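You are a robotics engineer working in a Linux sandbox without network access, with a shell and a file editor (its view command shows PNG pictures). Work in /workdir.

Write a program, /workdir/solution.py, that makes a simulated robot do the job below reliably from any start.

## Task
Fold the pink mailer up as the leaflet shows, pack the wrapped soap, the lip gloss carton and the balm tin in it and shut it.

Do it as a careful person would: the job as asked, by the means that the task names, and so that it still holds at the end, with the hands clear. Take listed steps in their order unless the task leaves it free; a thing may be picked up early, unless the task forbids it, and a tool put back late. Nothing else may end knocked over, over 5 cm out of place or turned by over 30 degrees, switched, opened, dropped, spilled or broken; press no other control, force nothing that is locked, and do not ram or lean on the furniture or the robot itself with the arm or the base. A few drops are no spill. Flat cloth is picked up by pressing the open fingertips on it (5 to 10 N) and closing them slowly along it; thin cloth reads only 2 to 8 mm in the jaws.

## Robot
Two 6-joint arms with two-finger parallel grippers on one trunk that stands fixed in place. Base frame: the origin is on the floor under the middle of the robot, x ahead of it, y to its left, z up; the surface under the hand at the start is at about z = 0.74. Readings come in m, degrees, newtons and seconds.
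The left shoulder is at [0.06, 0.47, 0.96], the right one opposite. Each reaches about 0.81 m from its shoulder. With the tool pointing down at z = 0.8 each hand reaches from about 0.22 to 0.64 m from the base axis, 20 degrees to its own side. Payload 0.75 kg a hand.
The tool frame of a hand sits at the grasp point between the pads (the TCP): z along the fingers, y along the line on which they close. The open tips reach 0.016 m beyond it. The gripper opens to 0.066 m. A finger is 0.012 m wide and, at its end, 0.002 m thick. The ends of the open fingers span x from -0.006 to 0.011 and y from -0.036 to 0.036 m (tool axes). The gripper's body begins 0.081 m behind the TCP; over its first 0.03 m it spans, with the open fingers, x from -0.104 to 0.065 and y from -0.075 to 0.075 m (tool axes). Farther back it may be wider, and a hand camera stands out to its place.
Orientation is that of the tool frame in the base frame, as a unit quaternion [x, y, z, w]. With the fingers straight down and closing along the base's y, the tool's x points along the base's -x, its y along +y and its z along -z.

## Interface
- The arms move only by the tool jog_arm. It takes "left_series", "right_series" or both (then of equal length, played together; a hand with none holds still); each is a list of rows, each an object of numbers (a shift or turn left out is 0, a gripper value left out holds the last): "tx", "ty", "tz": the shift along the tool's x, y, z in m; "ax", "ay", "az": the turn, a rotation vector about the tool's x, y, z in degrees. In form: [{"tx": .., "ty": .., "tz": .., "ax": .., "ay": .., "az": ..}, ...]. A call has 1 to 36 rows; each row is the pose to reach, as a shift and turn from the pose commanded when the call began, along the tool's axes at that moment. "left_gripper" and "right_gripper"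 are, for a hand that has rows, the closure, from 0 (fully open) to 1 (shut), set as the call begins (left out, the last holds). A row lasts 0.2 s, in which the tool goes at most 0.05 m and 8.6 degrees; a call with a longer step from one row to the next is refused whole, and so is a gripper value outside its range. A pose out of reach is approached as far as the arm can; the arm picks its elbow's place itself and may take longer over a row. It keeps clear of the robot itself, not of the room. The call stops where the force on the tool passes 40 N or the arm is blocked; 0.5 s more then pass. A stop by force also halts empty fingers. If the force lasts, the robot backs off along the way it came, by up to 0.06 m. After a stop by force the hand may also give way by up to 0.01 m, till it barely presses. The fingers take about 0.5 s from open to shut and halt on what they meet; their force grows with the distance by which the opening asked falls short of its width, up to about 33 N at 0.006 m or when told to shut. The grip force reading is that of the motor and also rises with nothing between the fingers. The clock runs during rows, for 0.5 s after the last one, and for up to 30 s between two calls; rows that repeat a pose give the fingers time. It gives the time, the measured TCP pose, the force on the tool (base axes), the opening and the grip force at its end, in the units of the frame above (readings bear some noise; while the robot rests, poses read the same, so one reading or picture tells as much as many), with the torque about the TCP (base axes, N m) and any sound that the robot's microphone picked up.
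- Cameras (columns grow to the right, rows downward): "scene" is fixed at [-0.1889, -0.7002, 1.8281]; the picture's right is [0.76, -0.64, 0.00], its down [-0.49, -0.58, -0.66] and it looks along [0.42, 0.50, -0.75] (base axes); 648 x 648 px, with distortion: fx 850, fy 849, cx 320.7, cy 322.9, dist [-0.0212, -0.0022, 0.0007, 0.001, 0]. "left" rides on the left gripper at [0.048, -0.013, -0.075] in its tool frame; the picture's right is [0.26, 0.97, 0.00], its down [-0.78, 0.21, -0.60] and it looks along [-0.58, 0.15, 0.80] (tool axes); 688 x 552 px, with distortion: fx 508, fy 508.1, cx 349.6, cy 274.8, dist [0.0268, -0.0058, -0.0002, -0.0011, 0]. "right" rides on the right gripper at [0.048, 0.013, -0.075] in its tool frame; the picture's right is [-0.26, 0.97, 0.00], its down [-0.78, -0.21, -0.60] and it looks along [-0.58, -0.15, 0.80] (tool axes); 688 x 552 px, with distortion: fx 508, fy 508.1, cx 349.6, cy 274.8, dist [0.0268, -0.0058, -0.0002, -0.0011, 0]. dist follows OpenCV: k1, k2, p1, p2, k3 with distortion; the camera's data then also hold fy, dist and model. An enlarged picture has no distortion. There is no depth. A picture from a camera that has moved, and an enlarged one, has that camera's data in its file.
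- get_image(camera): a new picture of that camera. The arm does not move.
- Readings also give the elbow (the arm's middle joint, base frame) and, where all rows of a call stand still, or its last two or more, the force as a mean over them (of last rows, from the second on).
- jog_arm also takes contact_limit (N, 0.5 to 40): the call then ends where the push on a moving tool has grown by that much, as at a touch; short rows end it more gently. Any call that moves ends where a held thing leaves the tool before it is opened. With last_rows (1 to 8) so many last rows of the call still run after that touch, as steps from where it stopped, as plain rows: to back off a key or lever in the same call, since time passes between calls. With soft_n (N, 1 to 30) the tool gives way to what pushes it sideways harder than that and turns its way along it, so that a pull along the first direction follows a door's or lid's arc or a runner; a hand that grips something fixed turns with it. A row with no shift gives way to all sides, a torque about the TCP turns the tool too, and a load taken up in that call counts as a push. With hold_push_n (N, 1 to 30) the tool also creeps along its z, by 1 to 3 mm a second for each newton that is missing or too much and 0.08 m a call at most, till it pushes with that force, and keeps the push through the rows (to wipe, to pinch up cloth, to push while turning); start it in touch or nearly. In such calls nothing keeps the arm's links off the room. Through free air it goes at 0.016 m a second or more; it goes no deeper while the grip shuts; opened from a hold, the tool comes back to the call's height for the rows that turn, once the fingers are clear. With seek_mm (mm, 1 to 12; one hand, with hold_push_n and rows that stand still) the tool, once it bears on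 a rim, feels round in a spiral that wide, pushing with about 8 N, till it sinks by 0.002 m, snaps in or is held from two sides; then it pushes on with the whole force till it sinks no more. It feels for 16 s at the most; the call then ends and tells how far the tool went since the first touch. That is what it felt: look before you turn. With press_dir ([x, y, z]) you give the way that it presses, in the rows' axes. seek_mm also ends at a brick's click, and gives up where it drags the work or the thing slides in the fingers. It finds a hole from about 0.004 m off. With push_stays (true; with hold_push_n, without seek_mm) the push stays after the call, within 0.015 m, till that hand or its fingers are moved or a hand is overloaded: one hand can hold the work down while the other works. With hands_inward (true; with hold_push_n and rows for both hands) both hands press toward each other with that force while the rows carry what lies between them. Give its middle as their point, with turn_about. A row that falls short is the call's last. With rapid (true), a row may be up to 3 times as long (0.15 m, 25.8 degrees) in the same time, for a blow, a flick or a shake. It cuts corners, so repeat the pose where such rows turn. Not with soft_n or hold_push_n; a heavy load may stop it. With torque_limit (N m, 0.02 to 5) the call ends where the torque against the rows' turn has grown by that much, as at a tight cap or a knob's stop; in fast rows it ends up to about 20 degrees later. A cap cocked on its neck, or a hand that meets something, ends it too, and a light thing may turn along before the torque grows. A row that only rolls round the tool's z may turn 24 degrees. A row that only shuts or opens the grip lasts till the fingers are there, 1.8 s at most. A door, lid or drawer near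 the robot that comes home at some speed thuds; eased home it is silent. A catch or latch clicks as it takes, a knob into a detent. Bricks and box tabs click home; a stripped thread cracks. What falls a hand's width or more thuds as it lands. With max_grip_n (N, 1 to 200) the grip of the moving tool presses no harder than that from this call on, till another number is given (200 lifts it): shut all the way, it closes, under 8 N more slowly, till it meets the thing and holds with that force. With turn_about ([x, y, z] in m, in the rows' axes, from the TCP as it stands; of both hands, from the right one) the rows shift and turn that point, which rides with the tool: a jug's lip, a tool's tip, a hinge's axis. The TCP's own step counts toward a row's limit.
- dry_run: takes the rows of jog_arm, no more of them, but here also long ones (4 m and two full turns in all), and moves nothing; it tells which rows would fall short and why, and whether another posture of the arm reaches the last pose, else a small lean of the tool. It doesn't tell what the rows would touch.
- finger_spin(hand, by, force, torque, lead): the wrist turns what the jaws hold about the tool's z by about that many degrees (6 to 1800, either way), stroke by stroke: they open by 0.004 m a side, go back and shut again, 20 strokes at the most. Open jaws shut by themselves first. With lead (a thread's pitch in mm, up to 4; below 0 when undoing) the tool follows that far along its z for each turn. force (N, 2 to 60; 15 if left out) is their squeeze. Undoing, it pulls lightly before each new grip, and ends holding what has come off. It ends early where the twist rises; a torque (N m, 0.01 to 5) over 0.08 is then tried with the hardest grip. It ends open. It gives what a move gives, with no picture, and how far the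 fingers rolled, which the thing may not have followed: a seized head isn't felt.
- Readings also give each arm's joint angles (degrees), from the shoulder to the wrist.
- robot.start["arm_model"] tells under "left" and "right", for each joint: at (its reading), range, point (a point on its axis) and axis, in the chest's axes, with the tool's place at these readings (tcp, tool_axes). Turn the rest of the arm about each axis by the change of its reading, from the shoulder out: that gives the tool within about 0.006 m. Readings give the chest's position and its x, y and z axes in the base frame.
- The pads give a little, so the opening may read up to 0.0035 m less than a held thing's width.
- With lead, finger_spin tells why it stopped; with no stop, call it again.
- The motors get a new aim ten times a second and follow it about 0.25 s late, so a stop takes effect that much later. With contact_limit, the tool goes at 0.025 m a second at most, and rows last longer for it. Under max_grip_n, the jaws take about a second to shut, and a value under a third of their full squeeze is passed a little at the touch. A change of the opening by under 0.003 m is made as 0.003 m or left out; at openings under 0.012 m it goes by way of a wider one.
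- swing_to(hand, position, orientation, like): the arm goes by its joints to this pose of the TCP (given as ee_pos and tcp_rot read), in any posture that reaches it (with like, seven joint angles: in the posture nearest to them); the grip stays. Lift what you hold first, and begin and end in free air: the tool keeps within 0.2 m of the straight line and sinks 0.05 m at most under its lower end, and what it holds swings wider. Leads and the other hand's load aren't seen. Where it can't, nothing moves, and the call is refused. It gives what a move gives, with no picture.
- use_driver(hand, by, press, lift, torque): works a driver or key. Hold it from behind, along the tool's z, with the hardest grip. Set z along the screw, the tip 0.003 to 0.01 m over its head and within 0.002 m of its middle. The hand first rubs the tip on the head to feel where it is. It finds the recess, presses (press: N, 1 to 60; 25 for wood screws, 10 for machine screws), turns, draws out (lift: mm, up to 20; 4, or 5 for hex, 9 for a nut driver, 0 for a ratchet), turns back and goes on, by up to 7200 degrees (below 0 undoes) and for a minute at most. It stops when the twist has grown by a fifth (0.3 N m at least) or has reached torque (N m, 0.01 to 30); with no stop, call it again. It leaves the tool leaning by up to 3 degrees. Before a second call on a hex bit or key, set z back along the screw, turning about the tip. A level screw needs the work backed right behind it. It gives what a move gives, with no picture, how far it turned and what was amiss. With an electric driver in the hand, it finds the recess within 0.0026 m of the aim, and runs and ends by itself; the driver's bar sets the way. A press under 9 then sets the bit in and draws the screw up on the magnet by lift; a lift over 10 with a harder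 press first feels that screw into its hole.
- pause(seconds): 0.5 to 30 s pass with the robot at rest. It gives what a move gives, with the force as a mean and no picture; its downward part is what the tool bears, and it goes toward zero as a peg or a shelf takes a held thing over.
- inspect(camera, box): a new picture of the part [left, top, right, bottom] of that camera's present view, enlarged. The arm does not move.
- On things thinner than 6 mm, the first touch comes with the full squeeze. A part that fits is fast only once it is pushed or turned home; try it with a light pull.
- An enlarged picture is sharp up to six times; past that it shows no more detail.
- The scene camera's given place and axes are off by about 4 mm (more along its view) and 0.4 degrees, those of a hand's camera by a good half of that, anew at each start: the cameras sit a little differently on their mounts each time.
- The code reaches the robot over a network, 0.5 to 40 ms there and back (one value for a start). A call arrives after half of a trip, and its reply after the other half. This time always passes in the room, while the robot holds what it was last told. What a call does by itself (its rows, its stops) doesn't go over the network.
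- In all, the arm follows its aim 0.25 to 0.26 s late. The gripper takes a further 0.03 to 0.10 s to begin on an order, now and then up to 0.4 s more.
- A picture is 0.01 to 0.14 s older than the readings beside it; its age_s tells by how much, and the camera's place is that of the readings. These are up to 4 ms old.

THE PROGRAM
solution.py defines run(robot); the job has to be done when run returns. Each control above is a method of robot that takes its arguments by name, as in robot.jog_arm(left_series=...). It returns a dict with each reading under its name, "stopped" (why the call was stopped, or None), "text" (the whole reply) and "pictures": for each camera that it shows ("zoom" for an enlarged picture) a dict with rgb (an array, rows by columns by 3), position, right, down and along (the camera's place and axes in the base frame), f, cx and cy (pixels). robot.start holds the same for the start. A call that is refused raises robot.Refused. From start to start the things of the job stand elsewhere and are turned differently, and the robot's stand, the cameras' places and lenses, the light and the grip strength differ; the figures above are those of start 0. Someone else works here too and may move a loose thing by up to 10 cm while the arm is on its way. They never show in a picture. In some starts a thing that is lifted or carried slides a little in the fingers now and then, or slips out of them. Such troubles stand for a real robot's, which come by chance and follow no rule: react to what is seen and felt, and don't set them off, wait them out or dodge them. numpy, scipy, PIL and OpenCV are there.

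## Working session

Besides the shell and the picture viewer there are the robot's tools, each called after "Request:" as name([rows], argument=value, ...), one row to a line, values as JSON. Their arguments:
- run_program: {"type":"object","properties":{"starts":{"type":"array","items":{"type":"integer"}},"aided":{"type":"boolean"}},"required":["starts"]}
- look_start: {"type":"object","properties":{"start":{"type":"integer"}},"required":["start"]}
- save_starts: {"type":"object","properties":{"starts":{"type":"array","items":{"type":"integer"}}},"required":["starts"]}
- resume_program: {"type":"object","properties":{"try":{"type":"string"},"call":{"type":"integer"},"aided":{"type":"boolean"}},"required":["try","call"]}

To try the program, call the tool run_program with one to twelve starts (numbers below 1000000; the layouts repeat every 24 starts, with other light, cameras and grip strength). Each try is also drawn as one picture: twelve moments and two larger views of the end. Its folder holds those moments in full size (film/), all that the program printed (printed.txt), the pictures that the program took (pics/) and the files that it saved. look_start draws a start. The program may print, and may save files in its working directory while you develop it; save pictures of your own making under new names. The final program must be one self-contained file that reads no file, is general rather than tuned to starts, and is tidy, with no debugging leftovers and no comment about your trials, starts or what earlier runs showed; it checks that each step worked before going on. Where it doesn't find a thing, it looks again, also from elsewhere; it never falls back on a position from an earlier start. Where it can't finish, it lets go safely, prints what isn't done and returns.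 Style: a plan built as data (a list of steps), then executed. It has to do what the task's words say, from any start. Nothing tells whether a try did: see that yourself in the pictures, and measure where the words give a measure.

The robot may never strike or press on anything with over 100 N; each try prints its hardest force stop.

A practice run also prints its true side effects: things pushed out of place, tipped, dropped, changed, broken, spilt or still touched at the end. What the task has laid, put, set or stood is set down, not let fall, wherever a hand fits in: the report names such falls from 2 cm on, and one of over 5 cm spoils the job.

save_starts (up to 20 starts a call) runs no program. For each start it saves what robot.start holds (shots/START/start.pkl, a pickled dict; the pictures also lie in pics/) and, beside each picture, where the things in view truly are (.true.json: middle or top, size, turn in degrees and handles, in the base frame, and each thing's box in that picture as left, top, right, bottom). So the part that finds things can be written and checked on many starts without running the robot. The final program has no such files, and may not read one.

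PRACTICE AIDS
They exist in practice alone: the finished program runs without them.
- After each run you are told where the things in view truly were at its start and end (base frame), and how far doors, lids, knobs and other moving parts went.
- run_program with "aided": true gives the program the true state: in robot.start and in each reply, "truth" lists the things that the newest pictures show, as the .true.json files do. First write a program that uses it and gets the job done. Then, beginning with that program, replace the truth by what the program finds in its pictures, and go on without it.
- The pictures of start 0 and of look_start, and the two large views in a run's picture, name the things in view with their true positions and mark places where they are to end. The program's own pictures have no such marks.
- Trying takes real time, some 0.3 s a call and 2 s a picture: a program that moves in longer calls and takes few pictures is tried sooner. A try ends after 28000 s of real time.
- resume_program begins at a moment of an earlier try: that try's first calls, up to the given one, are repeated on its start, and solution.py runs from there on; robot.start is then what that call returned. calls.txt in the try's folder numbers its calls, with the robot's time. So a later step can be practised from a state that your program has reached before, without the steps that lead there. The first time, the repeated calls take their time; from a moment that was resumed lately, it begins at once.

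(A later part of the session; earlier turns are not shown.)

```bash
cd /workdir; cat src/60_steps.py
```

```text
# ---------------------------------------------------------------- the steps

SETTING_TIME = 9                           # seconds that a crease is held to make it stay
SENSE = {"left": -1, "right": 1}
OTHER = {"left": "right", "right": "left"}

# Where the mailer lies for each part of the work, so that both hands reach it: x, y and yaw.
WALL_STATION = (0.37, 0.185, -45)
TURNING_PLACE = (0.37, 0.25)
EAR_STATION = {"left": (0.40, 0.22, -95), "right": (0.39, 0.22, 88)}
ROLL_STATION = (0.37, 0.11, -88)
PACKING_STATION = (0.35, 0.10, -27)


def drag_blank(job):
    """Slide the flat blank to its station under two fingertips, clear of what lies around it."""
    start, goal, arm = job.box, job.place(WALL_STATION), job.rig.arms["left"]

    def corners(T):
        return apply(T, np.insert(OUTLINE, 2, 0, 1))
    far, aside = max(corners(start)[:, 0].max(), 0.62), max(0, -0.01 - corners(start)[:, 1].min())
    way = [blend(shift(-0.15 * aside, aside) @ start, goal, s) for s in np.linspace(0, 1, 9)]
    way = [start] + [shift(min(0, far - corners(T)[:, 0].max()), max(0, -0.015 - corners(T)[:, 1].min())) @ T for T in way]
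    touch = max((fingertip((-118, 91, 3), facing(heading, 0), opening=52) for heading in (-43, 137)),
                key=lambda touch: min(arm.margin(T @ touch) for T in way))
    job.glide("left", up(120) @ touch, up(40) @ touch, opening=52)
    job.confirm()
    job.line("left", up(6) @ touch, free=True)
    job.line("left", up(-4) @ touch, speed=0.02)
    job.rig.press({"left": 16})
    touch = up((arm.tool(arm.aim)[2, 3] - (start @ touch)[2, 3]) / MM) @ touch
    way = [T @ touch for T in way]
    pulls = [B[:3, 3] - A[:3, 3] for A, B in zip(way, way[1:])]
    job.rig.line({"left": way[1:]}, forces={"left": [5 * pull / (np.linalg.norm(pull) + 0.004) - 16 * EZ for pull in pulls]})
    job.box = goal
    job.let_up("left")


def lift_wing(job):
    """Pinch the left wing between its edge and the lid, and bend it up far enough to get a finger under it."""
    def span(angle, height, opening):
        R = facing(180, angle, roll)
        return pose(R, np.array([-74, 192, height]) * MM - R @ tip(int(np.sign(R[0, 1])), opening * MM))
    arm = job.rig.arms["left"]
    roll = -90
    job.glide("left", span(-2, 120, 66), span(-2, 40, 66), opening=66)
    job.confirm()
    job.look_closely("left")
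    job.line("left", span(-2, 8, 66), free=True)
    job.rig.settle("left")
    job.look_closely("left")
    job.line("left", span(-2, 1, 66), speed=0.012)
    job.rig.press({"left": 18})
    height = 1 + (job.at("left")[2, 3] - span(-2, 1, 66)[2, 3]) / MM
    job.line("left", span(-2, height, 61), opening=0, max_grip_n=9, wait=2, speed=0.012)
    job.note("pinch")
    job.line("left", *[span(angle, height, 61) for angle in (10, 20, 30, 40)], speed=0.03)
    job.note("bent")
    held = arm.opening > 40 * MM
    job.line("left", span(40, height + 2, 66), forces=np.zeros(3), opening=66, max_grip_n=200, wait=1)
    job.line("left", span(40, 70, 66))
    job.angles["left lid wing"] = 17 * held


def rock_blank(job):
    """Start the back wall's crease by the wing, then lay the lid down so that the floor tips up."""
    def under(u, height):
        R = facing(0, 52, -90)
        return fingertip((u, 194, height), R, -int(np.sign(R[2, 1])), 30)

    def grip(wall, wing=None, lean=None):
        if wing is None:
            wing, lean = between(wall, [(0, 38, 0), (15, 34, -25), (35, 25, -55), (60, 15, -72), (120, 10, -72)])
        return pinching("left lid wing", {"back wall": wall, "left lid wing": wing}, 194, 30, -90, lean)
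    job.hold_down("right", (55, -15), facing(job.bearing("right", 55, -15) + 12, 46), 22)
    job.glide("left", under(-150, 60), opening=30)
    job.line("left", under(-150, 3), free=True)
    job.line("left", under(-114, 4))
    job.line("left", grip(0), opening=0, wait=2)
    job.note("gripped")
    walls = np.linspace(0, 105, 17)[1:]
    job.line("left", *map(grip, walls), forces=[3 * panel_poses({"back wall": wall})["lid"][:3, 2] for wall in walls], speed=0.08)
    job.note(105)
    job.line("left", grip(90), grip(75), grip(62), grip(55, 18, -55), grip(50, 20, -40), grip(48, 20, -32),
             forces=np.zeros(3), speed=0.1)
    job.let_up("right", 30)
    job.rig.line({"right": shift(0, -0.2, 0.12) @ job.box @ job.at("right")}, speed=0.15)
    job.line("left", *[grip(wall, 20, -32) for wall in (40, 30, 20, 12)], speed=0.08)
    job.jaws("left", 30)
    job.line("left", back(grip(12, 20, -32), 60), up(200) @ back(grip(12, 20, -32), 60), speed=0.1)
    job.angles["back wall"] = job.rock = 41


def raise_front_wall(job):
    rock = job.angles["back wall"]

    def grip(angle, rock=0.0, height=30):
        return rocked(rock) @ pinching("front wall", {"front wall": angle}, 25, height, 90, 5)
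    job.glide("left", up(50) @ grip(0, rock, 110), grip(0, rock, 90), opening=66)
    job.line("left", grip(0, rock))
    job.jaws("left", 0)
    job.line("left", *[grip(60 * s, rock * (1 - s)) for s in np.linspace(0, 1, 7)[1:]],
             *[grip(angle) for angle in np.linspace(60, 140, 9)[1:]], forces=-3 * EZ, speed=0.07)
    job.wait(SETTING_TIME)
    job.line("left", *[grip(angle) for angle in (128, 116, 104, 92, 84)], forces=np.zeros(3), speed=0.07)
    job.jaws("left", 40)
    job.angles["front wall"], job.rock = 82, 0
    job.line("left", grip(84, height=130), speed=0.1)
    job.park("left")


def raise_back_wall(job):
    def contact(angle, gap=0.0):
        heading, tilt, u, v = between(angle, [(45, -58, 88, -40, 195), (90, -58, 65, 15, 175), (118, -58, 40, 25, 160),
                                              (132, -58, 22, 25, 125), (140, -58, 12, 25, 108)])
        return pushing("lid", {"back wall": angle, "lid": 3 * (v > 122)}, (u, v), facing(heading, tilt, -90), gap=gap)
    first = job.angles["back wall"]
    job.hold_down("right", (138, -25), facing(job.bearing("right", 138, -25) + 15, 43), 24)
    job.glide("left", up(100) @ back(contact(first, 20)[0], 140), back(contact(first, 20)[0], 120), contact(first, 15)[0], opening=0)
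    job.push_through("left", [contact(angle) for angle in np.linspace(first, 140, 15)], 5)
    job.push_through("left", [contact(140)], 8)
    job.note(140)
    job.wait(SETTING_TIME)
    job.push_through("left", [contact(angle) for angle in np.linspace(140, 70, 8)], 1)
    job.angles["back wall"] = 86
    job.let_up("right")
    job.park("right")
    job.glide("left", up(200) @ back(job.at("left"), 40), fingertip((-60, -60, 280), facing(0, 0, -90)))


def turn_mailer(job, station):
    start, station, arm = job.box, job.place(station), job.rig.arms["left"]
    place = TURNING_PLACE if job.angles["left outer wall"] < 45 else (start[:2, 3] + station[:2, 3]) / 2
    options = []
    for roll in (90, -90):
        grip = pinching("front wall", job.angles, 0, 25, roll)
        for change in (yaw_of(station) - yaw_of(start)) % 360 - np.array([0, 360]):
            way = [flat(*place, yaw_of(start) + change * s, start[2, 3] + 0.008) for s in np.linspace(0, 1, 13)]
            way = [up(8) @ start, *way, up(8) @ station, station]
            options.append((min(25, *[arm.margin(T @ grip) for T in way]) - abs(change) / 60, grip, way))
    _, grip, way = max(options, key=lambda option: option[0])
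    job.glide("left", up(130) @ shift(y=-0.04) @ back(grip, 90), back(grip, 90), opening=40)
    job.line("left", grip)
    job.jaws("left", 0)
    job.rig.line({"left": [T @ grip for T in way]}, speed=0.08)
    job.box = station
    job.jaws("left", 40)
    job.line("left", back(grip, 70), up(160) @ shift(y=-0.03) @ back(grip, 70), speed=0.12)
    job.park("left")


def inward(side, swing=0.0):
    """The heading across the mailer from one of its sides, swung toward the lid."""
    return 90 + SENSE[side] * (90 - swing)


def fold_ears(job, side):
    sense = SENSE[side]

    def contact(wall, angle, gap=0.0):
        ear = f"{side} {wall} ear"
        swing, = between(angle, [(0, -8), (90, 10), (140, 15)] if wall == "back" else [(0, 10), (140, 0)])
        tilt, height = between(angle, [(25, 55, 30), (70, 46, 20)])
        spot = (sense * 136, (59.5 + height) * (1 if wall == "back" else -1))
        return pushing(ear, {**job.angles, ear: angle}, spot, facing(inward(side, swing), tilt, -90 * sense), gap=gap)
    job.hold_down("right", (-sense * 145, -8), facing(inward(OTHER[side], 0), 32), 18)
    for wall in ("back", "front"):
        start = contact(wall, 0, 14)[0]
        job.glide("left", up(200 if wall == "back" else 60) @ shift(sense * 0.08) @ start, shift(sense * 0.05) @ start, opening=0)
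        job.line("left", start, speed=0.08)
        job.push_through("left", [contact(wall, angle) for angle in np.linspace(0, 143, 11)], 3.5)
        job.note(143)
        job.wait(SETTING_TIME)
        job.push_through("left", [contact(wall, angle) for angle in np.linspace(130, 65, 5)], 0)
        job.angles[f"{side} {wall} ear"] = 85
        job.line("left", up(60) @ shift(sense * 0.07) @ job.at("left"), speed=0.12)
    job.let_up("right")
    job.park("right")


def straighten_lid(job):
    """Stand the back wall upright and flatten the wing, so that the side walls pass."""
    def grip(wall, wing):
        return pinching("left lid wing", {**job.angles, "back wall": wall, "left lid wing": wing}, 190, 28, -90, -25)
    first = grip(job.angles["back wall"], job.angles["left lid wing"])
    job.hold_down("right", (145, -8), facing(180, 32), 20)
    job.glide("left", up(60) @ back(first, 70), back(first, 60), opening=60)
    job.line("left", first)
    job.jaws("left", 0)
    job.line("left", grip(90, 5), grip(99, -10), grip(99, -27), speed=0.06)
    job.note("pushed")
    job.wait(3)
    job.line("left", grip(96, -12), grip(88, -3), speed=0.05)
    job.jaws("left", 40)
    job.line("left", back(job.at("left"), 70), speed=0.12)
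    job.angles.update({"back wall": 87, "left lid wing": 0})
    job.let_up("right")


def side_angles(side, outer, roll=0.0):
    return {f"{side} outer wall": outer, f"{side} wall top": 0.55 * roll, f"{side} inner wall": 0.45 * roll}


def roll_side(job, side, station):
    sense, holder, clicks = SENSE[side], OTHER[side], job.rig.clicks

    def grip(angle):
        return pinching("front wall", {"front wall": angle}, -sense * 35, 30, -90 * sense, -22 * sense)

    def axes(tilt, lean):
        return turn(EX, lean) @ facing(inward(side), tilt, 90 * sense)

    def contact(outer, roll=0.0, opening=0.0):
        R = axes(*between(outer + roll, [(15, 46, 0), (45, 55, 0), (90, 36, 0), (135, 22, 10), (180, 12, 22)]))
        return pushing(f"{side} inner wall", side_angles(side, outer, roll), (sense * 207, -8), R,
                       int(np.sign(-sense * R[0, 1])), opening)

    def astride(opening, height):
        return fingertip((sense * (96.5 - opening / 2), -5, height), axes(0, 22))
    first = job.angles["front wall"]
    job.glide(holder, up(100) @ back(grip(first), 90), back(grip(first), 90), opening=40)
    job.line(holder, grip(first))
    job.jaws(holder, 0)
    edge = 95 if job.angles[f"{holder} outer wall"] > 45 else 227
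    rise = np.degrees(np.arcsin(62 / (227 + edge)))

    def tipped(share):
        return shift(-sense * edge * MM) @ pose(turn(EY, -sense * rise * share)) @ shift(sense * edge * MM) @ grip(first)
    job.line(holder, tipped(0.5), tipped(1))
    under = contact(14)[0]
    job.glide(side, up(120) @ shift(sense * 0.06) @ under, up(15) @ shift(sense * 0.05) @ under, opening=0)
    job.line(side, under)
    job.move({holder: [tipped(0.3), tipped(0), grip(91)], side: [under, contact(16)[0], contact(16)[0]]},
             forces={holder: [0 * EZ, -8 * EZ, -18 * EZ]})
    job.push_through(side, [contact(angle) for angle in np.linspace(20, 90, 8)], 2.5)
    job.note(90)
    if station is not None:
        held = {hand: job.at(hand) for hand in HANDS}
        job.line(holder, held[holder], forces=-10 * EZ)
        station = job.place(station)
        way = [inv(job.box) @ blend(job.box, station, s) for s in (0.25, 0.5, 0.75, 1)]
        job.move({hand: [T @ held[hand] for T in way] for hand in HANDS})
        job.box = station
        job.line(holder, held[holder], forces=-18 * EZ)
    for opening in (22, 44, 66):
        job.line(side, contact(90, opening / 4, opening)[0], opening=opening)
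    job.push_through(side, [contact(90, roll, 66) for roll in (30, 45, 60, 75, 90, 100)], 6)
    job.note(100)
    job.line(side, contact(90, 115, 56)[0], opening=56)
    job.line(holder, grip(91), forces=np.zeros(3))
    job.jaws(holder, 30)
    job.line(holder, back(grip(90), 60), shift(-sense * 0.08, 0, 0.04) @ back(grip(90), 60), speed=0.12)
    job.park(holder)
    for opening, height in ((46, 36), (36, 26), (26, 20), (17, 16), (9, 16)):
        job.line(side, astride(opening, height), opening=opening * (opening > 11), forces=-3 * EZ, wait=1)
    for force in (14, 20, 26):
        if job.rig.clicks >= clicks + 2:
            break
        job.line(side, astride(11, 16), opening=20, forces=np.zeros(3), wait=1)
        job.line(side, astride(11, 32))
        job.jaws(side, 0, max_grip_n=force, wait=6)
        job.line(side, astride(11, 14), forces=-force * EZ, speed=0.02)
        job.note(force)
    job.line(side, job.at(side), forces=np.zeros(3))
    job.jaws(side, 26, max_grip_n=200)
    job.line(side, back(astride(11, 16), 80), speed=0.1)
    job.angles.update(side_angles(side, 90, 180), **{"front wall": 87})
    job.park(side)


def fold_wing(job, side):
    sense, holder, wing = SENSE[side], OTHER[side], f"{side} lid wing"
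    grip = pinching("front wall", {"front wall": 90}, -sense * 12, 28, -90 * sense, -20 * sense)

    def contact(angle, gap=0.0):
        swing, = between(angle, [(0, -20), (60, -5), (150, 15)])
        return pushing(wing, {**job.angles, wing: angle}, (sense * 126, 180), facing(inward(side, swing), 66, 90 * sense), gap=gap)
    job.glide(holder, shift(-sense * 0.05, -0.04, 0.19) @ grip, up(85) @ grip, opening=40)
    job.line(holder, grip)
    job.jaws(holder, 0)
    job.line(holder, grip, forces=-12 * EZ)
    start = contact(-5, 12)[0]
    job.glide(side, up(120) @ back(start, 70), back(start, 60), opening=0)
    job.line(side, start, speed=0.08)
    job.push_through(side, [contact(angle) for angle in np.linspace(0, 150, 11)], 5)
    job.wait(SETTING_TIME)
    job.push_through(side, [contact(angle) for angle in np.linspace(130, 65, 5)], 0)
    job.angles[wing] = 88
    job.line(side, back(job.at(side), 70), speed=0.12)
    job.line(holder, grip, forces=np.zeros(3))
    job.jaws(holder, 30)
    job.line(holder, up(60) @ grip, shift(-sense * 0.05, -0.04, 0.19) @ grip, speed=0.12)
    job.park(*HANDS)


ITEMS = {  # width across the jaws (mm), squeeze (N), where it is lowered and where it is let go (u, mm)
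    "soap": (48, 12, -22, -24), "carton": (22, 6, 30, -11), "tin": (48, 12, 42, 40)}
PACKING_TILT, GRIP_HEIGHT = 29, 11


def pack(job, item):
    width, squeeze, lowered, left_at = ITEMS[item]
    rig, arm = job.rig, job.rig.arms["right"]
    x, y, yaw = job.find(item)

    def grasp(heading, tilt, height=0):
        return flat(x, y, heading, TABLE) @ fingertip((4, 0, GRIP_HEIGHT + height), facing(0, tilt))

    def merit(heading, tilt):
        margin = min(16, *[arm.margin(grasp(heading, tilt, height)) for height in (0, 40, 120)])
        return margin + tilt / 3 - abs(wrap(heading - yaw, 180)) / 15 - abs(arm.solve(grasp(heading, tilt))[5]) / 40 if margin > 0 else -99
    headings = yaw + (np.arange(0, 360, 15) if item == "tin" else np.array([0, 180]))
    heading, tilt = max(((h, t) for h in headings for t in PACKING_TILT - np.array([0, 7, 14, 21])), key=lambda way: merit(*way))
    rig.glide({"right": [grasp(heading, tilt, 120), grasp(heading, tilt, 50)]}, jaws={"right": FULL_OPENING})
    rig.line({"right": grasp(heading, tilt)}, free=True)
    job.grip("right", squeeze)
    rig.line({"right": grasp(heading, tilt, 40)})

    def inside(u, height, v=6):
        return fingertip((u, v, 12 + height), turn(EY, -u / 3.6) @ facing(90, PACKING_TILT))
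    rig.glide({"right": [grasp(heading, tilt, 85), job.box @ inside(0, 90, -30)]})
    job.line("right", inside(lowered, 80), inside(lowered, 3), inside(left_at, 0), speed=0.04)
    job.jaws("right", width + 7, max_grip_n=200)
    job.line("right", inside(left_at, 25), inside(left_at / 2, 80), inside(0, 120, -40), speed=0.08)
    job.park("right")


def crease_tuck(job):
    def grip(angle, height=28):
        return pinching("tuck flap", {**job.angles, "lid": -2, "tuck flap": angle}, -25, height, -90, 30)
    job.glide("left", up(40) @ back(grip(0), 60), back(grip(0), 50), opening=40)
    job.line("left", grip(0))
    job.jaws("left", 0)
    job.line("left", grip(0), forces=-7 * EZ)
    job.line("left", *map(grip, np.linspace(13, 104, 8)), speed=0.07)
    job.wait(SETTING_TIME)
    job.line("left", *[grip(angle) for angle in (90, 78, 66)], forces=np.zeros(3), speed=0.07)
    job.jaws("left", 30)
    job.line("left", back(grip(66), 60), up(90) @ back(grip(66), 60), speed=0.1)
    job.angles["tuck flap"] = 62


def shut_lid(job):
    def astride(lid, tuck, reach=32):
        poses = panel_poses({**job.angles, "lid": lid, "tuck flap": tuck})
        ends = apply(poses["lid"], (0, (237 - reach) * MM, 0)), apply(poses["tuck flap"], (0, (237 + reach) * MM, 0))
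        R = facing(90, lid + tuck / 2 - 90, 90)
        return pose(R, np.mean(ends, 0) - R @ tip(0)), np.linalg.norm(ends[0] - ends[1]) / MM
    lid, tuck = job.angles["lid"], job.angles["tuck flap"]
    T, opening = astride(lid, tuck)
    job.glide("left", up(120) @ back(T, 40), back(T, 40), opening=opening)
    job.line("left", T)
    for lid, tuck in ((2, 78), (6, 92), (12, 105), (20, 118), (35, 118), (48, 118), (58, 118), (68, 116)):
        T, opening = astride(lid, tuck)
        job.line("left", T, opening=opening - 3, forces=-4 * EZ, speed=0.03)
    job.note("in")
    for lid, tilt, opening in ((70, 28, 44), (73, 15, 58), (78, 5, 66), (84, 0, 66), (90, 0, 66)):
        R = facing(90, tilt, 90)
        T, way = pushing("lid", {**job.angles, "lid": lid}, (0, 205), R, int(np.sign(R[1, 1])), opening)
        job.line("left", T, opening=opening, forces=way * 5, speed=0.04)
    job.rig.press({"left": 12})
    job.wait(SETTING_TIME)
    job.let_up("left")
    job.angles.update({"lid": 90, "tuck flap": 90})


PLAN = [
    (drag_blank,),
    (lift_wing,),
    (rock_blank,),
    (raise_front_wall,),
    (raise_back_wall,),
    (turn_mailer, EAR_STATION["right"]),
    (fold_ears, "right"),
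    (turn_mailer, EAR_STATION["left"]),
    (fold_ears, "left"),
    (straighten_lid,),
    (roll_side, "right", ROLL_STATION),
    (roll_side, "left", None),
    (fold_wing, "left"),
    (fold_wing, "right"),
    (turn_mailer, PACKING_STATION),
    (pack, "soap"),
    (pack, "carton"),
    (pack, "tin"),
    (crease_tuck,),
    (shut_lid,),
]
```

```bash
cd /workdir; cat dev/harness.py dev/lib.py dev/mk.sh dev/coll.py dev/dry.py; cat /tmp/t.py
```

```text
# ------------------------------------------------ development harness
import pickle, json, os, copy
np.set_printoptions(suppress=True, linewidth=200, precision=1)
class Spy:
    def __init__(s, robot, n=0):
        s._r=robot; s.n=n; s.start=robot.start; s.Refused=robot.Refused; s.T={}; s.told={}; s.log=[]; s._take(robot.start)
    def _take(s,r):
        s.now={t['name']:t for t in r.get('truth',[])}; s.T.update(s.now)
    def __getattr__(s,k):
        f=getattr(s._r,k)
        def g(**kw):
            s.n+=1
            r=f(**kw); s._take(r)
            if r.get('stopped'): P('STOP',s.n,r['stopped'][:90])
            odd=[l[:260] for l in r.get('text','').split('\n') if not l.startswith(('time_s','left_','right_','chest','left joints','right joints','taken','truth','stopped','stops so far'))]
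            if odd and k!='inspect': P('NOTE',s.n,odd,out=not QUIET)
            return r
        return g
LOG=open('log.txt','w')
def P(*a,out=True):
    if out: print(*a)
    print(*a,file=LOG,flush=True)
def short(n): return ''.join(w[0] if w not in('wing','top','tuck') else w[:2] for w in n.replace('pink mailer ','').split())
def true_angles(spy): return {short(n):v['now'] for n,v in spy.now.items() if 'now' in v}
def show(spy,tag='',out=True):
    m=spy.now.get('pink mailer')
    P(f'#{spy.n}',tag,(m['centre'],m['yaw'],m['tilt']) if m else None,' '.join(f"{n}={v:.0f}" for n,v in sorted(true_angles(spy).items()) if abs(v)>0.9),out=out)
def true_box(spy):
    t=spy.now; m=t['pink mailer']
    loc={'right outer wall':(0.094,0),'left outer wall':(-0.094,0),'front wall':(0,-0.0595),'back wall':(0,0.0595)}
    A=[(0,0)];Bp=[m['centre'][:2]]
    for k,v in loc.items():
        if 'pink mailer '+k in t: A.append(v);Bp.append(t['pink mailer '+k]['pivot'][:2])
    A=np.array(A);Bp=np.array(Bp);a=A-A.mean(0);b=Bp-Bp.mean(0)
    yaw=np.degrees(np.arctan2((a[:,0]*b[:,1]-a[:,1]*b[:,0]).sum(),(a*b).sum())) if len(A)>3 else m['yaw']
    return flat(*(Bp.mean(0)-turn(EZ,yaw)[:2,:2]@A.mean(0)),yaw,0.74)
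def save(name,spy,obj):
    rig=obj if isinstance(obj,Rig) else obj.rig
    r=rig.robot; rig.robot=None; rep=rig.reply; rig.reply={k:v for k,v in rep.items() if k!='pictures'}
    def plain(o):
        if isinstance(o,(Rig,Arm)) or type(o).__name__ in('Job','Mailer'): return ('OBJ',type(o).__name__,{k:plain(v) for k,v in o.__dict__.items()})
        if isinstance(o,dict): return {k:plain(v) for k,v in o.items()}
        return o
    pickle.dump((spy.n,plain(obj)),open(f'ck_{name}.pkl','wb')); rig.robot=r; rig.reply=rep
    P('CK',name,spy.n,out=False)
def load(path,robot=None):
    n,o=pickle.load(open('/workdir/runs/'+path,'rb'))
    def build(o):
        if isinstance(o,tuple) and len(o)==3 and isinstance(o[0],str) and o[0]=='OBJ':
            x=object.__new__(globals()[o[1]]); x.__dict__.update({k:build(v) for k,v in o[2].items()}); return x
        if isinstance(o,dict): return {k:build(v) for k,v in o.items()}
        return o
    o=build(o)
    if robot is None: return o
    spy=Spy(robot,n); (o if isinstance(o,Rig) else o.rig).robot=spy
    return spy,o
def miss(rig,h):
    a=rig.arms[h]; return (a.tool()[:3,3]-a.tool(a.aim)[:3,3])*1000
def put(R,p,point):
    return pose(R,np.asarray(p,float)-R@point)
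def relook(rig,h,B,spans=(50,35,20,10,5,3)):
    a=rig.arms[h]; pic=rig.picture(h); cam=a.tool()@a.camera
    seen,match=fit_blank(pic,inv(cam)@B,slack=(0.003,0.01),spans=spans)
    N=cam@seen; e=inv(B)@N; P('relook',len(match[0]),e[:3,3]*1000,np.degrees(rotvec(e)))
    return N
def low_finger(R,d):
    return 1 if (R[:,1]@np.asarray(d,float))>0 else -1
def lowest(R,finger,opening):
    pts=np.array([(x,s*(opening/2+y),TIP_Z) for x in(-0.0016,0.008) for y in(0,0.0025) for s in((finger,) if finger else(-1,1))])
    z=pts@R[2]; return pts[z<z.min()+0.0004].mean(0)
def hp(B,u,v,z,heading,tilt,roll=0,point=None,opening=0):
    R=facing(heading,tilt,roll)
    if point is None: point=lowest(R,0,opening)
    return B@put(R,np.array([u,v,z])*MM,point)
def bearing(rig,h,B,u,v):
    p=apply(B,(u*MM,v*MM,0))-rig.arms[h].shoulder; return np.degrees(np.arctan2(p[1],p[0]))-yaw_of(B)
def where(rig,h,B,point=None):
    a=rig.arms[h]; T=inv(B)@a.tool()
    return apply(T,lowest(T[:3,:3],0,a.opening) if point is None else point)*1000
def pinch_lift(spy,rig,B,edge,out,name,press,force,gap=4,pre=-2.2,angles=(30,),h='left',speed=0.03,verbose=True):
    L=rig.arms[h]; d=np.array([np.cos(np.radians(out)),np.sin(np.radians(out)),0]); edge=np.array([*edge,0])*MM; gap*=MM
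    def Hr(roll,a,z,op):
        R=facing(out,a,roll); return B@put(R,edge+d*(gap-0.066)+(0,0,z),tip(low_finger(R,-d),op))
    roll=max((90,-90),key=lambda r:min(L.margin(Hr(r,0,0,.066)),L.margin(Hr(r,angles[-1],0,.066)))-0.01*abs(L.solve(Hr(r,0,0,.066))[5]))
    H=lambda *a:Hr(roll,*a)
    def tips():
        T=inv(B)@L.tool(); s=low_finger(T[:3,:3],-d)
        return [np.array([(p-edge)@d,p[2]])*1000 for p in (apply(T,tip(s,L.opening)),apply(T,tip(-s,L.opening)))]
    def st(a):
        if verbose: P(a,*tips(),rig.reply[h+'_ft_force'][2],L.opening,rig.reply[h+'_grasp_force'],true_angles(spy).get(name))
    rig.glide({h:H(pre,0.04,0.066)},jaws={h:0.066}); B=relook(rig,h,B); rig.line({h:H(pre,0.008,0.066)},free=True); rig.settle(h); B=relook(rig,h,B,(10,5,3))
    z=0.003-press*MM
    rig.line({h:H(pre,z,0.066)},speed=0.012); st('down')
    op=0.066-gap-0.001
    rig.line({h:H(pre,z,op)},speed=0.012,jaws={h:0},wait=2,max_grip_n=force); st('pinch')
    for a in angles:
        rig.line({h:H(a,z,op)},speed=speed); st(a)
        if rig.reply[h+'_grasp_force']<0.8: break
    rig.line({h:H(a,z,0.066)},jaws={h:0.066},wait=1,max_grip_n=200)
    rig.line({h:H(a,0.06,0.066)}); show(spy,'up')
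    return B
def fingers(rig,h,B):
    a=rig.arms[h]; T=inv(B)@a.tool(); return [apply(T,tip(s,a.opening))*1000 for s in(-1,1)]
def best_roll(rig,h,make,rolls=(90,-90)):
    a=rig.arms[h]
    def sc(r):
        Ts=make(r); Ts=[Ts] if isinstance(Ts,np.ndarray) else Ts
        m=min(a.margin(T) for T in Ts); return min(m,25)-(0.01*abs(a.solve(Ts[0])[5]) if m>-90 else 0)
    return max(rolls,key=sc)
def pinch2(spy,rig,B,edge,out,name,press=12,force=5,gap=4,pre=-2.0,angles=(10,20,30),h='left',speed=0.03,verbose=True,look=True):
    L=rig.arms[h]; d=np.array([np.cos(np.radians(out)),np.sin(np.radians(out)),0]); edge=np.array([*edge,0])*MM; gap*=MM
    def Hr(roll,a,z,op):
        R=facing(out,a,roll); return B@put(R,edge+d*(gap-0.066)+(0,0,z),tip(low_finger(R,-d),op))
    roll=best_roll(rig,h,lambda r:[Hr(r,0,0,.066),Hr(r,angles[-1],0,.066)])
    H=lambda *a:Hr(roll,*a)
    def tips():
        T=inv(B)@L.tool(); s=low_finger(T[:3,:3],-d)
        return [np.array([(p-edge)@d,p[2]])*1000 for p in (apply(T,tip(s,L.opening)),apply(T,tip(-s,L.opening)))]
    def st(a):
        if verbose: P(a,*tips(),rig.reply[h+'_ft_force'][2],L.opening,rig.reply[h+'_grasp_force'],true_angles(spy).get(name),spy.now['pink mailer']['centre'][:2])
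    rig.glide({h:H(pre,0.04,0.066)},jaws={h:0.066})
    if look: B=relook(rig,h,B)
    rig.line({h:H(pre,0.008,0.066)},free=True); rig.settle(h)
    if look: B=relook(rig,h,B,(10,5,3))
    rig.line({h:H(pre,0.001,0.066)},speed=0.012); z=tips()[0][1]*MM; rig.press({h:press}); st('down')
    op=0.066-gap-0.001
    rig.line({h:H(pre,z,op)},speed=0.012,jaws={h:0},wait=2,max_grip_n=force); st('pinch')
    for a in angles:
        rig.line({h:H(a,z,op)},speed=speed); st(a)
        if rig.reply[h+'_grasp_force']<0.8: break
    L.push=np.zeros(3)
    rig.line({h:H(a,z+0.002,0.066)},jaws={h:0.066},wait=1,max_grip_n=200)
    rig.line({h:H(a,0.06,0.066)}); show(spy,'up')
    return B
def sp(B,u,v,z,heading,tilt,roll,opening=0.066):
    """lowest point of the lower finger at u,v,z"""
    R=facing(heading,tilt,roll); f=1 if R[2,1]<0 else -1
    return B@put(R,np.array([u,v,z])*MM,tip(f,opening)+(0,f*0.0025*(tilt>5),0))
def spw(rig,h,B):
    a=rig.arms[h]; T=inv(B)@a.tool(); f=1 if T[2,1]<0 else -1
    return apply(T,tip(f,a.opening)+(0,f*0.0025,0))*1000
def F(rig,h,B): return B[:3,:3].T@np.array(rig.reply[h+'_ft_force'])
def boxnow(spy,rig): return rig.C@true_box(spy)
def hold(rig,h,B,u,v,heading,tilt,roll,force,z=3):
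    H=lambda z:hp(B,u,v,z,heading,tilt,roll)
    rig.glide({h:H(z+50)},jaws={h:0}); rig.line({h:H(z+6)},free=True); rig.line({h:H(z-4)},speed=0.02); rig.press({h:force})
def unhold(rig,h,up=0.06):
    a=rig.arms[h]; a.push=np.zeros(3); rig.line({h:shift(z=up)@a.tool(a.aim)})
def on_panel(B,name,angles,u,v,z=1.5):
    return B@panel_poses(angles)[name]@shift(u*MM,v*MM,z*MM)
def wallgrip(B,u,r,theta,roll,lean=0,dz=0):
    """tips r mm from the front hinge on the wall at angle theta; lean tilts the hand within the wall's plane (toward +u when positive)"""
    R=facing(90,90,roll)            # fingers along +v, jaws vertical
    R=turn(EZ,lean)@R
    return shift(z=dz*MM)@B@panel_poses({'front wall':theta})['front wall']@put(R,np.array([u,-59.5-r,1.5])*MM,tip(0))
def edgegrip(B,name,angles,along,r,roll,lean=0,dz=0):
    """tips r mm from the panel's crease, fingers pointing at the crease"""
    _,point,out,_=PANELS[name]
    R=turn(EZ,lean)@facing(np.degrees(np.arctan2(-out[1],-out[0])),90,roll)
    return shift(z=dz*MM)@B@panel_poses(angles)[name]@put(R,point+out*r*MM+abs(out[[1,0,2]])*along*MM,tip(0))
def natural(rig,h,p,tilt,rolls=(0,),dh=0):
    """world tool axes heading along the arm's bearing"""
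    a=rig.arms[h]; b=np.degrees(np.arctan2(*(np.asarray(p)-a.shoulder)[1::-1]))
    return facing(b+dh,tilt,rolls[0])
def drag(spy,rig,B,goal,spots={'left':(-118,90),'right':(125,0)},N=13):
    n=int(max(abs(wrap(yaw_of(goal)-yaw_of(B)))/20,np.linalg.norm(goal[:2,3]-B[:2,3])/0.08))+1
    Bs=[blend(B,goal,k/(n*4)) for k in range(n*4+1)]
    pts={h:[apply(b,np.array([*spots[h],3])*MM) for b in Bs] for h in HANDS}
    def H(h,p,dz=0):
        R=natural(rig,h,p,tilt[h]); return put(R,p+(0,0,dz*MM),lowest(R,0,0))
    tilt={}
    for h in HANDS:
        for t in (0,10,20,30,38,45,50):
            tilt[h]=t
            if min(rig.arms[h].margin(H(h,p,dz)) for p in pts[h] for dz in(0,50))>15: break
    P('tilt',tilt)
    rig.glide({h:H(h,pts[h][0],50) for h in HANDS},jaws={h:0 for h in HANDS}); rig.line({h:H(h,pts[h][0],7) for h in HANDS},free=True)
    rig.line({h:H(h,pts[h][0],-4) for h in HANDS},speed=0.02)
    dz={h:where(rig,h,B)[2]-3 for h in HANDS}; rig.press({h:N for h in HANDS}); P('dz',dz)
    for k in range(n):
        for h in HANDS:
            d=pts[h][4*k+4]-pts[h][4*k]; rig.arms[h].push=-EZ*N+0.35*N*d/(np.linalg.norm(d)+0.004)
        rig.line({h:[H(h,p,dz[h]) for p in pts[h][4*k+1:4*k+5]] for h in HANDS},speed=0.04); show(spy,f"drag {miss(rig,'left')} {miss(rig,'right')} {F(rig,'left',B)} {F(rig,'right',B)}")
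    for h in HANDS: rig.arms[h].push=np.zeros(3)
    rig.line({h:shift(z=0.07)@rig.arms[h].tool() for h in HANDS})
def touching(B,panel,angles,spot,R,finger=0,opening=0.0,off=0):
    """tool pose with a fingertip on the outer face of a panel, and the way that it pushes"""
    T=panel_poses(angles)[panel]; n=T[:3,2]; p=apply(T,np.array([*spot,-off])*MM)
    c=tip_corners(finger,opening); mid=c.mean(0); lead=((c-mid)@R.T@n).max()
    return B@put(R,p-n*lead,mid),B[:3,:3]@n
def lerp(x,table):
    t=np.array(table,float); return [np.interp(x,t[:,0],t[:,k]) for k in range(1,t.shape[1])]
def status(spy,rig,B,tag,h='left'):
    o='right' if h=='left' else 'left'
    show(spy,f"{tag} m{B[:3,:3].T@miss(rig,h)} op{rig.arms[h].opening*1000:.0f} F{F(rig,h,B).round()} o{B[:3,:3].T@miss(rig,o)}")
LONG={short(n):n for n in PANELS}
QUIET=False
def _note(job,tag):
    spy=job.rig.robot
    if spy is None: return
    s=' '.join(f"{h[0]}:m{(job.box[:3,:3].T@miss(job.rig,h)).round()} op{job.rig.arms[h].opening*1000:.0f}" for h in HANDS)
    m=spy.now.get('pink mailer'); e=''
    if m: d=inv(job.box)@job.rig.C@flat(*m['centre'][:2],m['yaw'],TABLE); e=f"box({d[0,3]*1000:.0f},{d[1,3]*1000:.0f},{yaw_of(d):.0f},z{m['centre'][2]*1000-741:.0f},t{m['tilt']})"
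    old=getattr(spy,'told',{}); now=true_angles(spy); spy.told={**old,**now}
    P(f'#{spy.n}',tag,s.replace('. ',' ').replace('.]',']'),e,' '.join(f"{n}={v:.0f}" for n,v in sorted(now.items()) if abs(v-old.get(n,0))>1.9),out=not QUIET)
Job.note=_note
def zoom_on(job,half=0.3):
    spy=job.rig.robot; p=spy.start['pictures']['scene'] if 'pictures' in spy.start and 'scene' in spy.start['pictures'] else job.scene0
    q=apply(inv(camera_pose(p))@job.box,(0,0.04,0.05)); c=pixels(p,q); r=half*p['f']/q[2]
    return spy.inspect(camera='scene',box=[int(np.clip(x,0,648)) for x in (c[0]-r,c[1]-r,c[0]+r,c[1]+r)])['pictures']['zoom']
def true_look(job,tag=''):
    spy=job.rig.robot; pic=zoom_on(job)
    m=spy.now.get('pink mailer',{})
    if m.get('tilt',9)<3: job.box=boxnow(spy,job.rig)
    for n,v in true_angles(spy).items(): job.angles[LONG[n]]=v
    pickle.dump(dict(pic=pic,box=job.box,angles=dict(job.angles),rock=job.rock,m=m,C=job.rig.C,truth=spy.now),open(f'look_{tag}.pkl','wb'))
def run_steps(spy,job,first,last=99,look=true_look):
    for k,(f,*args) in list(enumerate(PLAN))[first:last]:
        f(job,*args)
        if f.__name__!='raise_back_wall': job.park(*HANDS)
        spy.get_image(camera='scene'); job.note(f'{k} {f.__name__} done')
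        if look: look(job,k+1)
        save(str(k+1),spy,job)
def begin(robot):
    spy=Spy(robot); rig=Rig(spy); B,scene,views,spread=survey(rig); spy.get_image(camera='scene')
    rig.C=B@inv(true_box(spy)); P('cal',len(views),round(spread,2),(B[:3,3]-true_box(spy)[:3,3])*1000)
    job=Job(rig); job.box=B; job.scene0={k:v for k,v in scene.items() if k not in('rgb','pink','hue','light')}; true_look(job,0); save('0',spy,job)
    return spy,job
ITEM_NAMES={'soap':'wrapped soap','carton':'lip gloss carton','tin':'balm tin'}
def true_find(job,item):
    spy=job.rig.robot; spy.get_image(camera='scene'); t=spy.T[ITEM_NAMES[item]]
    return t['centre'][0],t['centre'][1],t['yaw']+90*0
def items_in_box(job):
    spy=job.rig.robot; spy.get_image(camera='scene'); B=true_box(spy)
    for k,n in ITEM_NAMES.items():
        t=spy.now.get(n)
        if t: P(k,(apply(inv(B),t['centre'])*1000).round(),round(wrap(t['yaw']-yaw_of(B))),t['tilt'])
if not hasattr(Job,'find'): Job.find=true_find
import glob,os,sys
_src=''.join(open(f).read() for f in sorted(glob.glob('/workdir/src/[1-8]*.py')))
exec(compile(_src,'src','exec'))
import pickle,json
np.set_printoptions(suppress=True, linewidth=200, precision=1)
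def load_pic(path):
    path=path.replace('.png','').replace('.json','')
    d=json.load(open(path+'.json')); d['rgb']=cv2.imread(path+'.png')[:,:,::-1].copy(); return d
def truth(n):
    out={}
    for f in glob.glob(f'/workdir/shots/{n}/pics/*.true.json'):
        for t in json.load(open(f))['things']: out[t['name']]=t
    return out
_h=open('/workdir/dev/harness.py').read().replace("LOG=open('log.txt','w')","LOG=open(os.devnull,'w')")
exec(compile(_h,'harness','exec'))
exec(compile(open('/workdir/dev/coll.py').read(),'coll','exec'))
ARMS={h:Arm(h) for h in HANDS}
#!/bin/bash
# usage: dev/mk.sh < experiment  -> solution.py
cd /workdir; cat src/[1-8]*.py dev/harness.py - > solution.py; python3 -m py_compile solution.py
from scipy.optimize import nnls
from scipy.spatial import ConvexHull
def boxpts(x,y,z): return np.array([(a,b,c) for a in x for b in y for c in z],float)*MM
def hand_parts(opening):
    h=opening/2/MM; P={}
    for s in(-1,1):
        P[f'f{s}']=np.vstack([boxpts((-1.6,8.05),(s*h,s*(h+2.5)),(15.9,)),boxpts((-25,24),(s*(h+5.8),s*(h+27.5)),(-45,))])
        P[f'c{s}']=boxpts((-27,27),(s*(h+3),s*(h+28)),(-45,-75))
    P['rail']=boxpts((-20,22),(-77,77),(-70,-92))
    P['motor']=boxpts((-30,30),(-35,35),(-92,-200))
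    P['cam']=boxpts((20,65),(-30,30),(-68,-105))
    P['stalk']=np.vstack([boxpts((-30,),(-20,20),(-100,-140)),boxpts((-70,),(-20,20),(-110,-140))])
    P['block']=np.vstack([boxpts((-62,),(-22,22),(-100,-135)),boxpts((-105,),(-22,22),(-83,-120))])
    return P
def dist(A,B):
    ca,cb=A.mean(0),B.mean(0)
    D=(A[:,None]-B[None]).reshape(-1,3)*1000
    w=3000; M=np.vstack([D.T,np.full(len(D),w)])
    x,_=nnls(M,np.array([0,0,0,w],float),maxiter=500)
    return np.linalg.norm(D.T@x/x.sum())
def hand_at(T,opening): return {k:apply(T,v) for k,v in hand_parts(opening).items()}
def panels_at(B,angles):
    out={}
    for n,T in panel_poses(angles).items():
        o=PANELS[n][3]; o=o[ConvexHull(o).vertices]
        out[n]=apply(B@T,np.vstack([np.insert(o,2,0,1),np.insert(o,2,CARD,1)]))
    return out
def gaps(A,B,limit=30):
    out=[]
    for a,p in A.items():
        for b,q in B.items():
            if max((p.min(0)-q.max(0)).max(),(q.min(0)-p.max(0)).max())*1000>limit: continue
            d=dist(p,q)
            if d<limit: out.append((round(d,1),a,b))
    return sorted(out)
def draw(groups,eye,target,size=420,scale=1100,img=None):
    z=unit(np.array(target)-eye); x=unit(np.cross(z,EZ if abs(z[2])<0.999 else EY)); y=np.cross(z,x); R=np.array([x,y,z])
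    im=np.full((size,size,3),235,np.uint8); zb=np.full((size,size),1e9,np.float32); gx,gy=np.meshgrid(np.arange(size),np.arange(size))
    for parts,col in groups:
        for p in parts.values():
            c=(p-target)@R.T; H=ConvexHull(c,qhull_options='QJ')
            for s,e in zip(H.simplices,H.equations):
                if e[2]>-1e-3: continue
                m=np.zeros((size,size),np.uint8); cv2.fillConvexPoly(m,np.round((c[s,:2]*scale+size/2)*16).astype(np.int32),1,shift=4); m=m>0
                d=-(e[3]+e[0]*(gx[m]-size/2)/scale+e[1]*(gy[m]-size/2)/scale)/e[2]; d=np.clip(d,c[s,2].min(),c[s,2].max())
                k=d<zb[m]; ii=(gy[m][k],gx[m][k]); zb[ii]=d[k]; im[ii]=np.array(col)*(0.45+0.55*abs(e[:3]@unit((0.3,0.5,0.8))))
    return im
def views(groups,target,eyes=((0,0,1),(0,-1,0.001),(-0.6,-0.8,0.7)),**k):
    return np.hstack([draw(groups,np.array(target)+e,np.array(target),**k) for e in eyes])
PINK,BLUE,GREEN=(255,150,170),(90,130,255),(90,200,110)
import functools,itertools
@functools.lru_cache(None)
def hand_cloud(opening,step=0.006):
    pts=[];names=[]
    for n,p in hand_parts(opening).items():
        H=ConvexHull(p,qhull_options='QJ'); q=[]
        for s in H.simplices:
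            a,b,c=p[s]; k=int(max(np.linalg.norm(a-b),np.linalg.norm(a-c),np.linalg.norm(b-c))/step)+1
            q+=[a+(b-a)*i/k+(c-a)*j/k for i in range(k+1) for j in range(k+1-i)]
        q=np.array(q); _,i=np.unique(np.round(q/(step*(0.6 if n[0]=='f' else 1.2))),axis=0,return_index=True); q=np.vstack([q[i],p])
        pts.append(q); names+=[n]*len(q)
    return np.vstack(pts),np.array(names)
_PL={n:ConvexHull(PANELS[n][3]).equations for n in PANELS}
def panel_gaps(pts,B,angles):
    out={}
    for n,T in panel_poses(angles).items():
        q=apply(inv(B@T),pts); e=_PL[n]
        d=np.maximum((q[:,:2]@e[:,:2].T+e[:,2]).max(1),0); out[n]=np.hypot(d,np.maximum(abs(q[:,2]-0.0015)-0.0015,0))
    return out
def clear(T,opening,B,angles,tipfree=0.02,touch=(),finger=0):
    """least gap (mm) of the hand to panels, table and stand; points within tipfree of the tip are ignored for the touched panels"""
    c,names=hand_cloud(round(opening,4)); w=apply(T,c); near=(c[:,2]>TIP_Z-tipfree)&(c[:,1]*finger>=0); best=(99,'')
    for n,d in panel_gaps(w,B,angles).items():
        if n in touch or touch=='all': d=np.where(near,1,d)
        i=d.argmin(); best=min(best,(d[i]*1000,names[i]+'/'+short(n)))
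    d=np.where(c[:,2]>TIP_Z-0.02,1,w[:,2]-TABLE); i=d.argmin(); best=min(best,(d[i]*1000,names[i]+'/table'))
    d=np.maximum(w[:,0]-0.18,w[:,2]-0.83); i=d.argmin(); best=min(best,(d[i]*1000,names[i]+'/stand'))
    return round(best[0],1),best[1]
def hands_gap(Ta,oa,Tb,ob):
    from scipy.spatial import cKDTree
    return round(cKDTree(apply(Ta,hand_cloud(round(oa,4))[0])).query(apply(Tb,hand_cloud(round(ob,4))[0]))[0].min()*1000)
exec(open('/workdir/dev/lib.py').read())
class DryRig(Rig):
    def __init__(s):
        s.robot=None; s.arms={h:Arm(h) for h in HANDS}; s.rows=0; s.quiet=False
        for a in s.arms.values(): a.aim=a.joints=a.solve(parked(a.name)); a.command=a.tool()
    def play(s,tracks,jaws=None,pushes=None,wait=0,free=False,**o):
        job=s.job; import traceback
        fr=[f for f in traceback.extract_stack() if f.filename=='src' and f.name not in('line','glide','jaws','push_through','move','<listcomp>')]
        for h,v in (jaws or {}).items(): s.arms[h].opening=max(v,0.003) if v<0.003 else v
        n=max([len(r) for r in tracks.values()]+[1]); s.rows+=n+wait+3
        for h,rows in tracks.items():
            a=s.arms[h]; other=s.arms[OTHER[h]]; worst={}; m=(99,); hg=999
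            for i,q in list(enumerate(rows))[::-1][::2]:
                T=a.tool(q); c,names=hand_cloud(round(a.opening,3)); w=apply(T,c); far=c[:,2]<TIP_Z-0.045
                for pn,d in panel_gaps(w,job.box,job.angles).items():
                    d=np.where(far|free,d,1); k=d.argmin()
                    if d[k]<0.006: worst[names[k]+'/'+short(pn)]=min(worst.get(names[k]+'/'+short(pn),(9,)),(d[k],i))
                for nm,d in (('table',np.where(far,w[:,2]-TABLE,1)),('stand',np.maximum(w[:,0]-0.18,w[:,2]-0.83)),('leaflet',np.maximum(0.62+(w[:,2]-TABLE)*0.2-w[:,0],w[:,2]-1.05)),('board',np.maximum(w[:,1]+0.017,w[:,2]-0.765))):
                    k=d.argmin()
                    if d[k]<0.008: worst[names[k]+'/'+nm]=min(worst.get(names[k]+'/'+nm,(9,)),(d[k],i))
                mm=np.r_[q-JOINT_LOW,JOINT_HIGH-q,q[4]-8]; m=min(m,(mm.min(),int(mm.argmin())%6+1 if mm.argmin()<12 else 'S',i))
                hg=min(hg,hands_gap(T,a.opening,other.tool(tracks[other.name][min(i,len(tracks[other.name])-1)] if other.name in tracks else other.aim),other.opening))
            jump=abs(np.diff(np.vstack([a.aim]+list(rows)),axis=0)).max()
            if worst or m[0]<12 or hg<25 or jump>14:
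                print(f"  {'>'.join(f.name for f in fr[-2:])}:{fr[-1].lineno-BASE} {h[0]} n{len(rows)} {'free' if free else ''}",f'margin {m[0]:.0f}(j{m[1]}@{m[2]})' if m[0]<12 else '',f'hands {hg}' if hg<25 else '',f'jump {jump:.0f}' if jump>14 else '',' '.join(f'{k}={v[0]*1000:.0f}@{v[1]}' for k,v in worst.items()))
            a.aim=a.joints=rows[-1]
        return True
    def press(s,f): return True
    def settle(s,*a,**k): pass
BASE=_src[:_src.index('# ---------------------------------------------------------------- the steps')].count('\n')
Job.wait=lambda s,t:None
def dry(box,angles,first,last=99,at={}):
    rig=DryRig(); job=Job(rig); rig.job=job; job.box=box; job.angles.update({LONG[k]:v for k,v in angles.items()})
    for h,T in at.items(): rig.arms[h].aim=rig.arms[h].joints=rig.arms[h].solve(box@T)
    for k,(f,*args) in list(enumerate(PLAN))[first:last]:
        print(k,f.__name__,*[a for a in args if isinstance(a,str)]); f(job,*args)
    print('seconds',rig.rows*0.2); return job
exec(open('/workdir/dev/dry.py').read()); save=lambda *a:0
Job.look_closely=lambda *a:0; DryRig.clicks=0
import sys
t=truth(9); Job.find=lambda j,i:(*t[ITEM_NAMES[i]]['centre'][:2],t[ITEM_NAMES[i]]['yaw'])
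for n in (0,1,12,15,21,23):
    m=truth(n)['pink mailer']; dry(flat(*m['centre'][:2],m['yaw'],TABLE),{},0,1)
dry(flat(*WALL_STATION,TABLE),{},1,3)
dry(flat(*EAR_STATION['left'],TABLE),dict(bw=76,fw=80,llwi=19,lfe=90,lbe=90,rfe=90,rbe=90),9,10)
```

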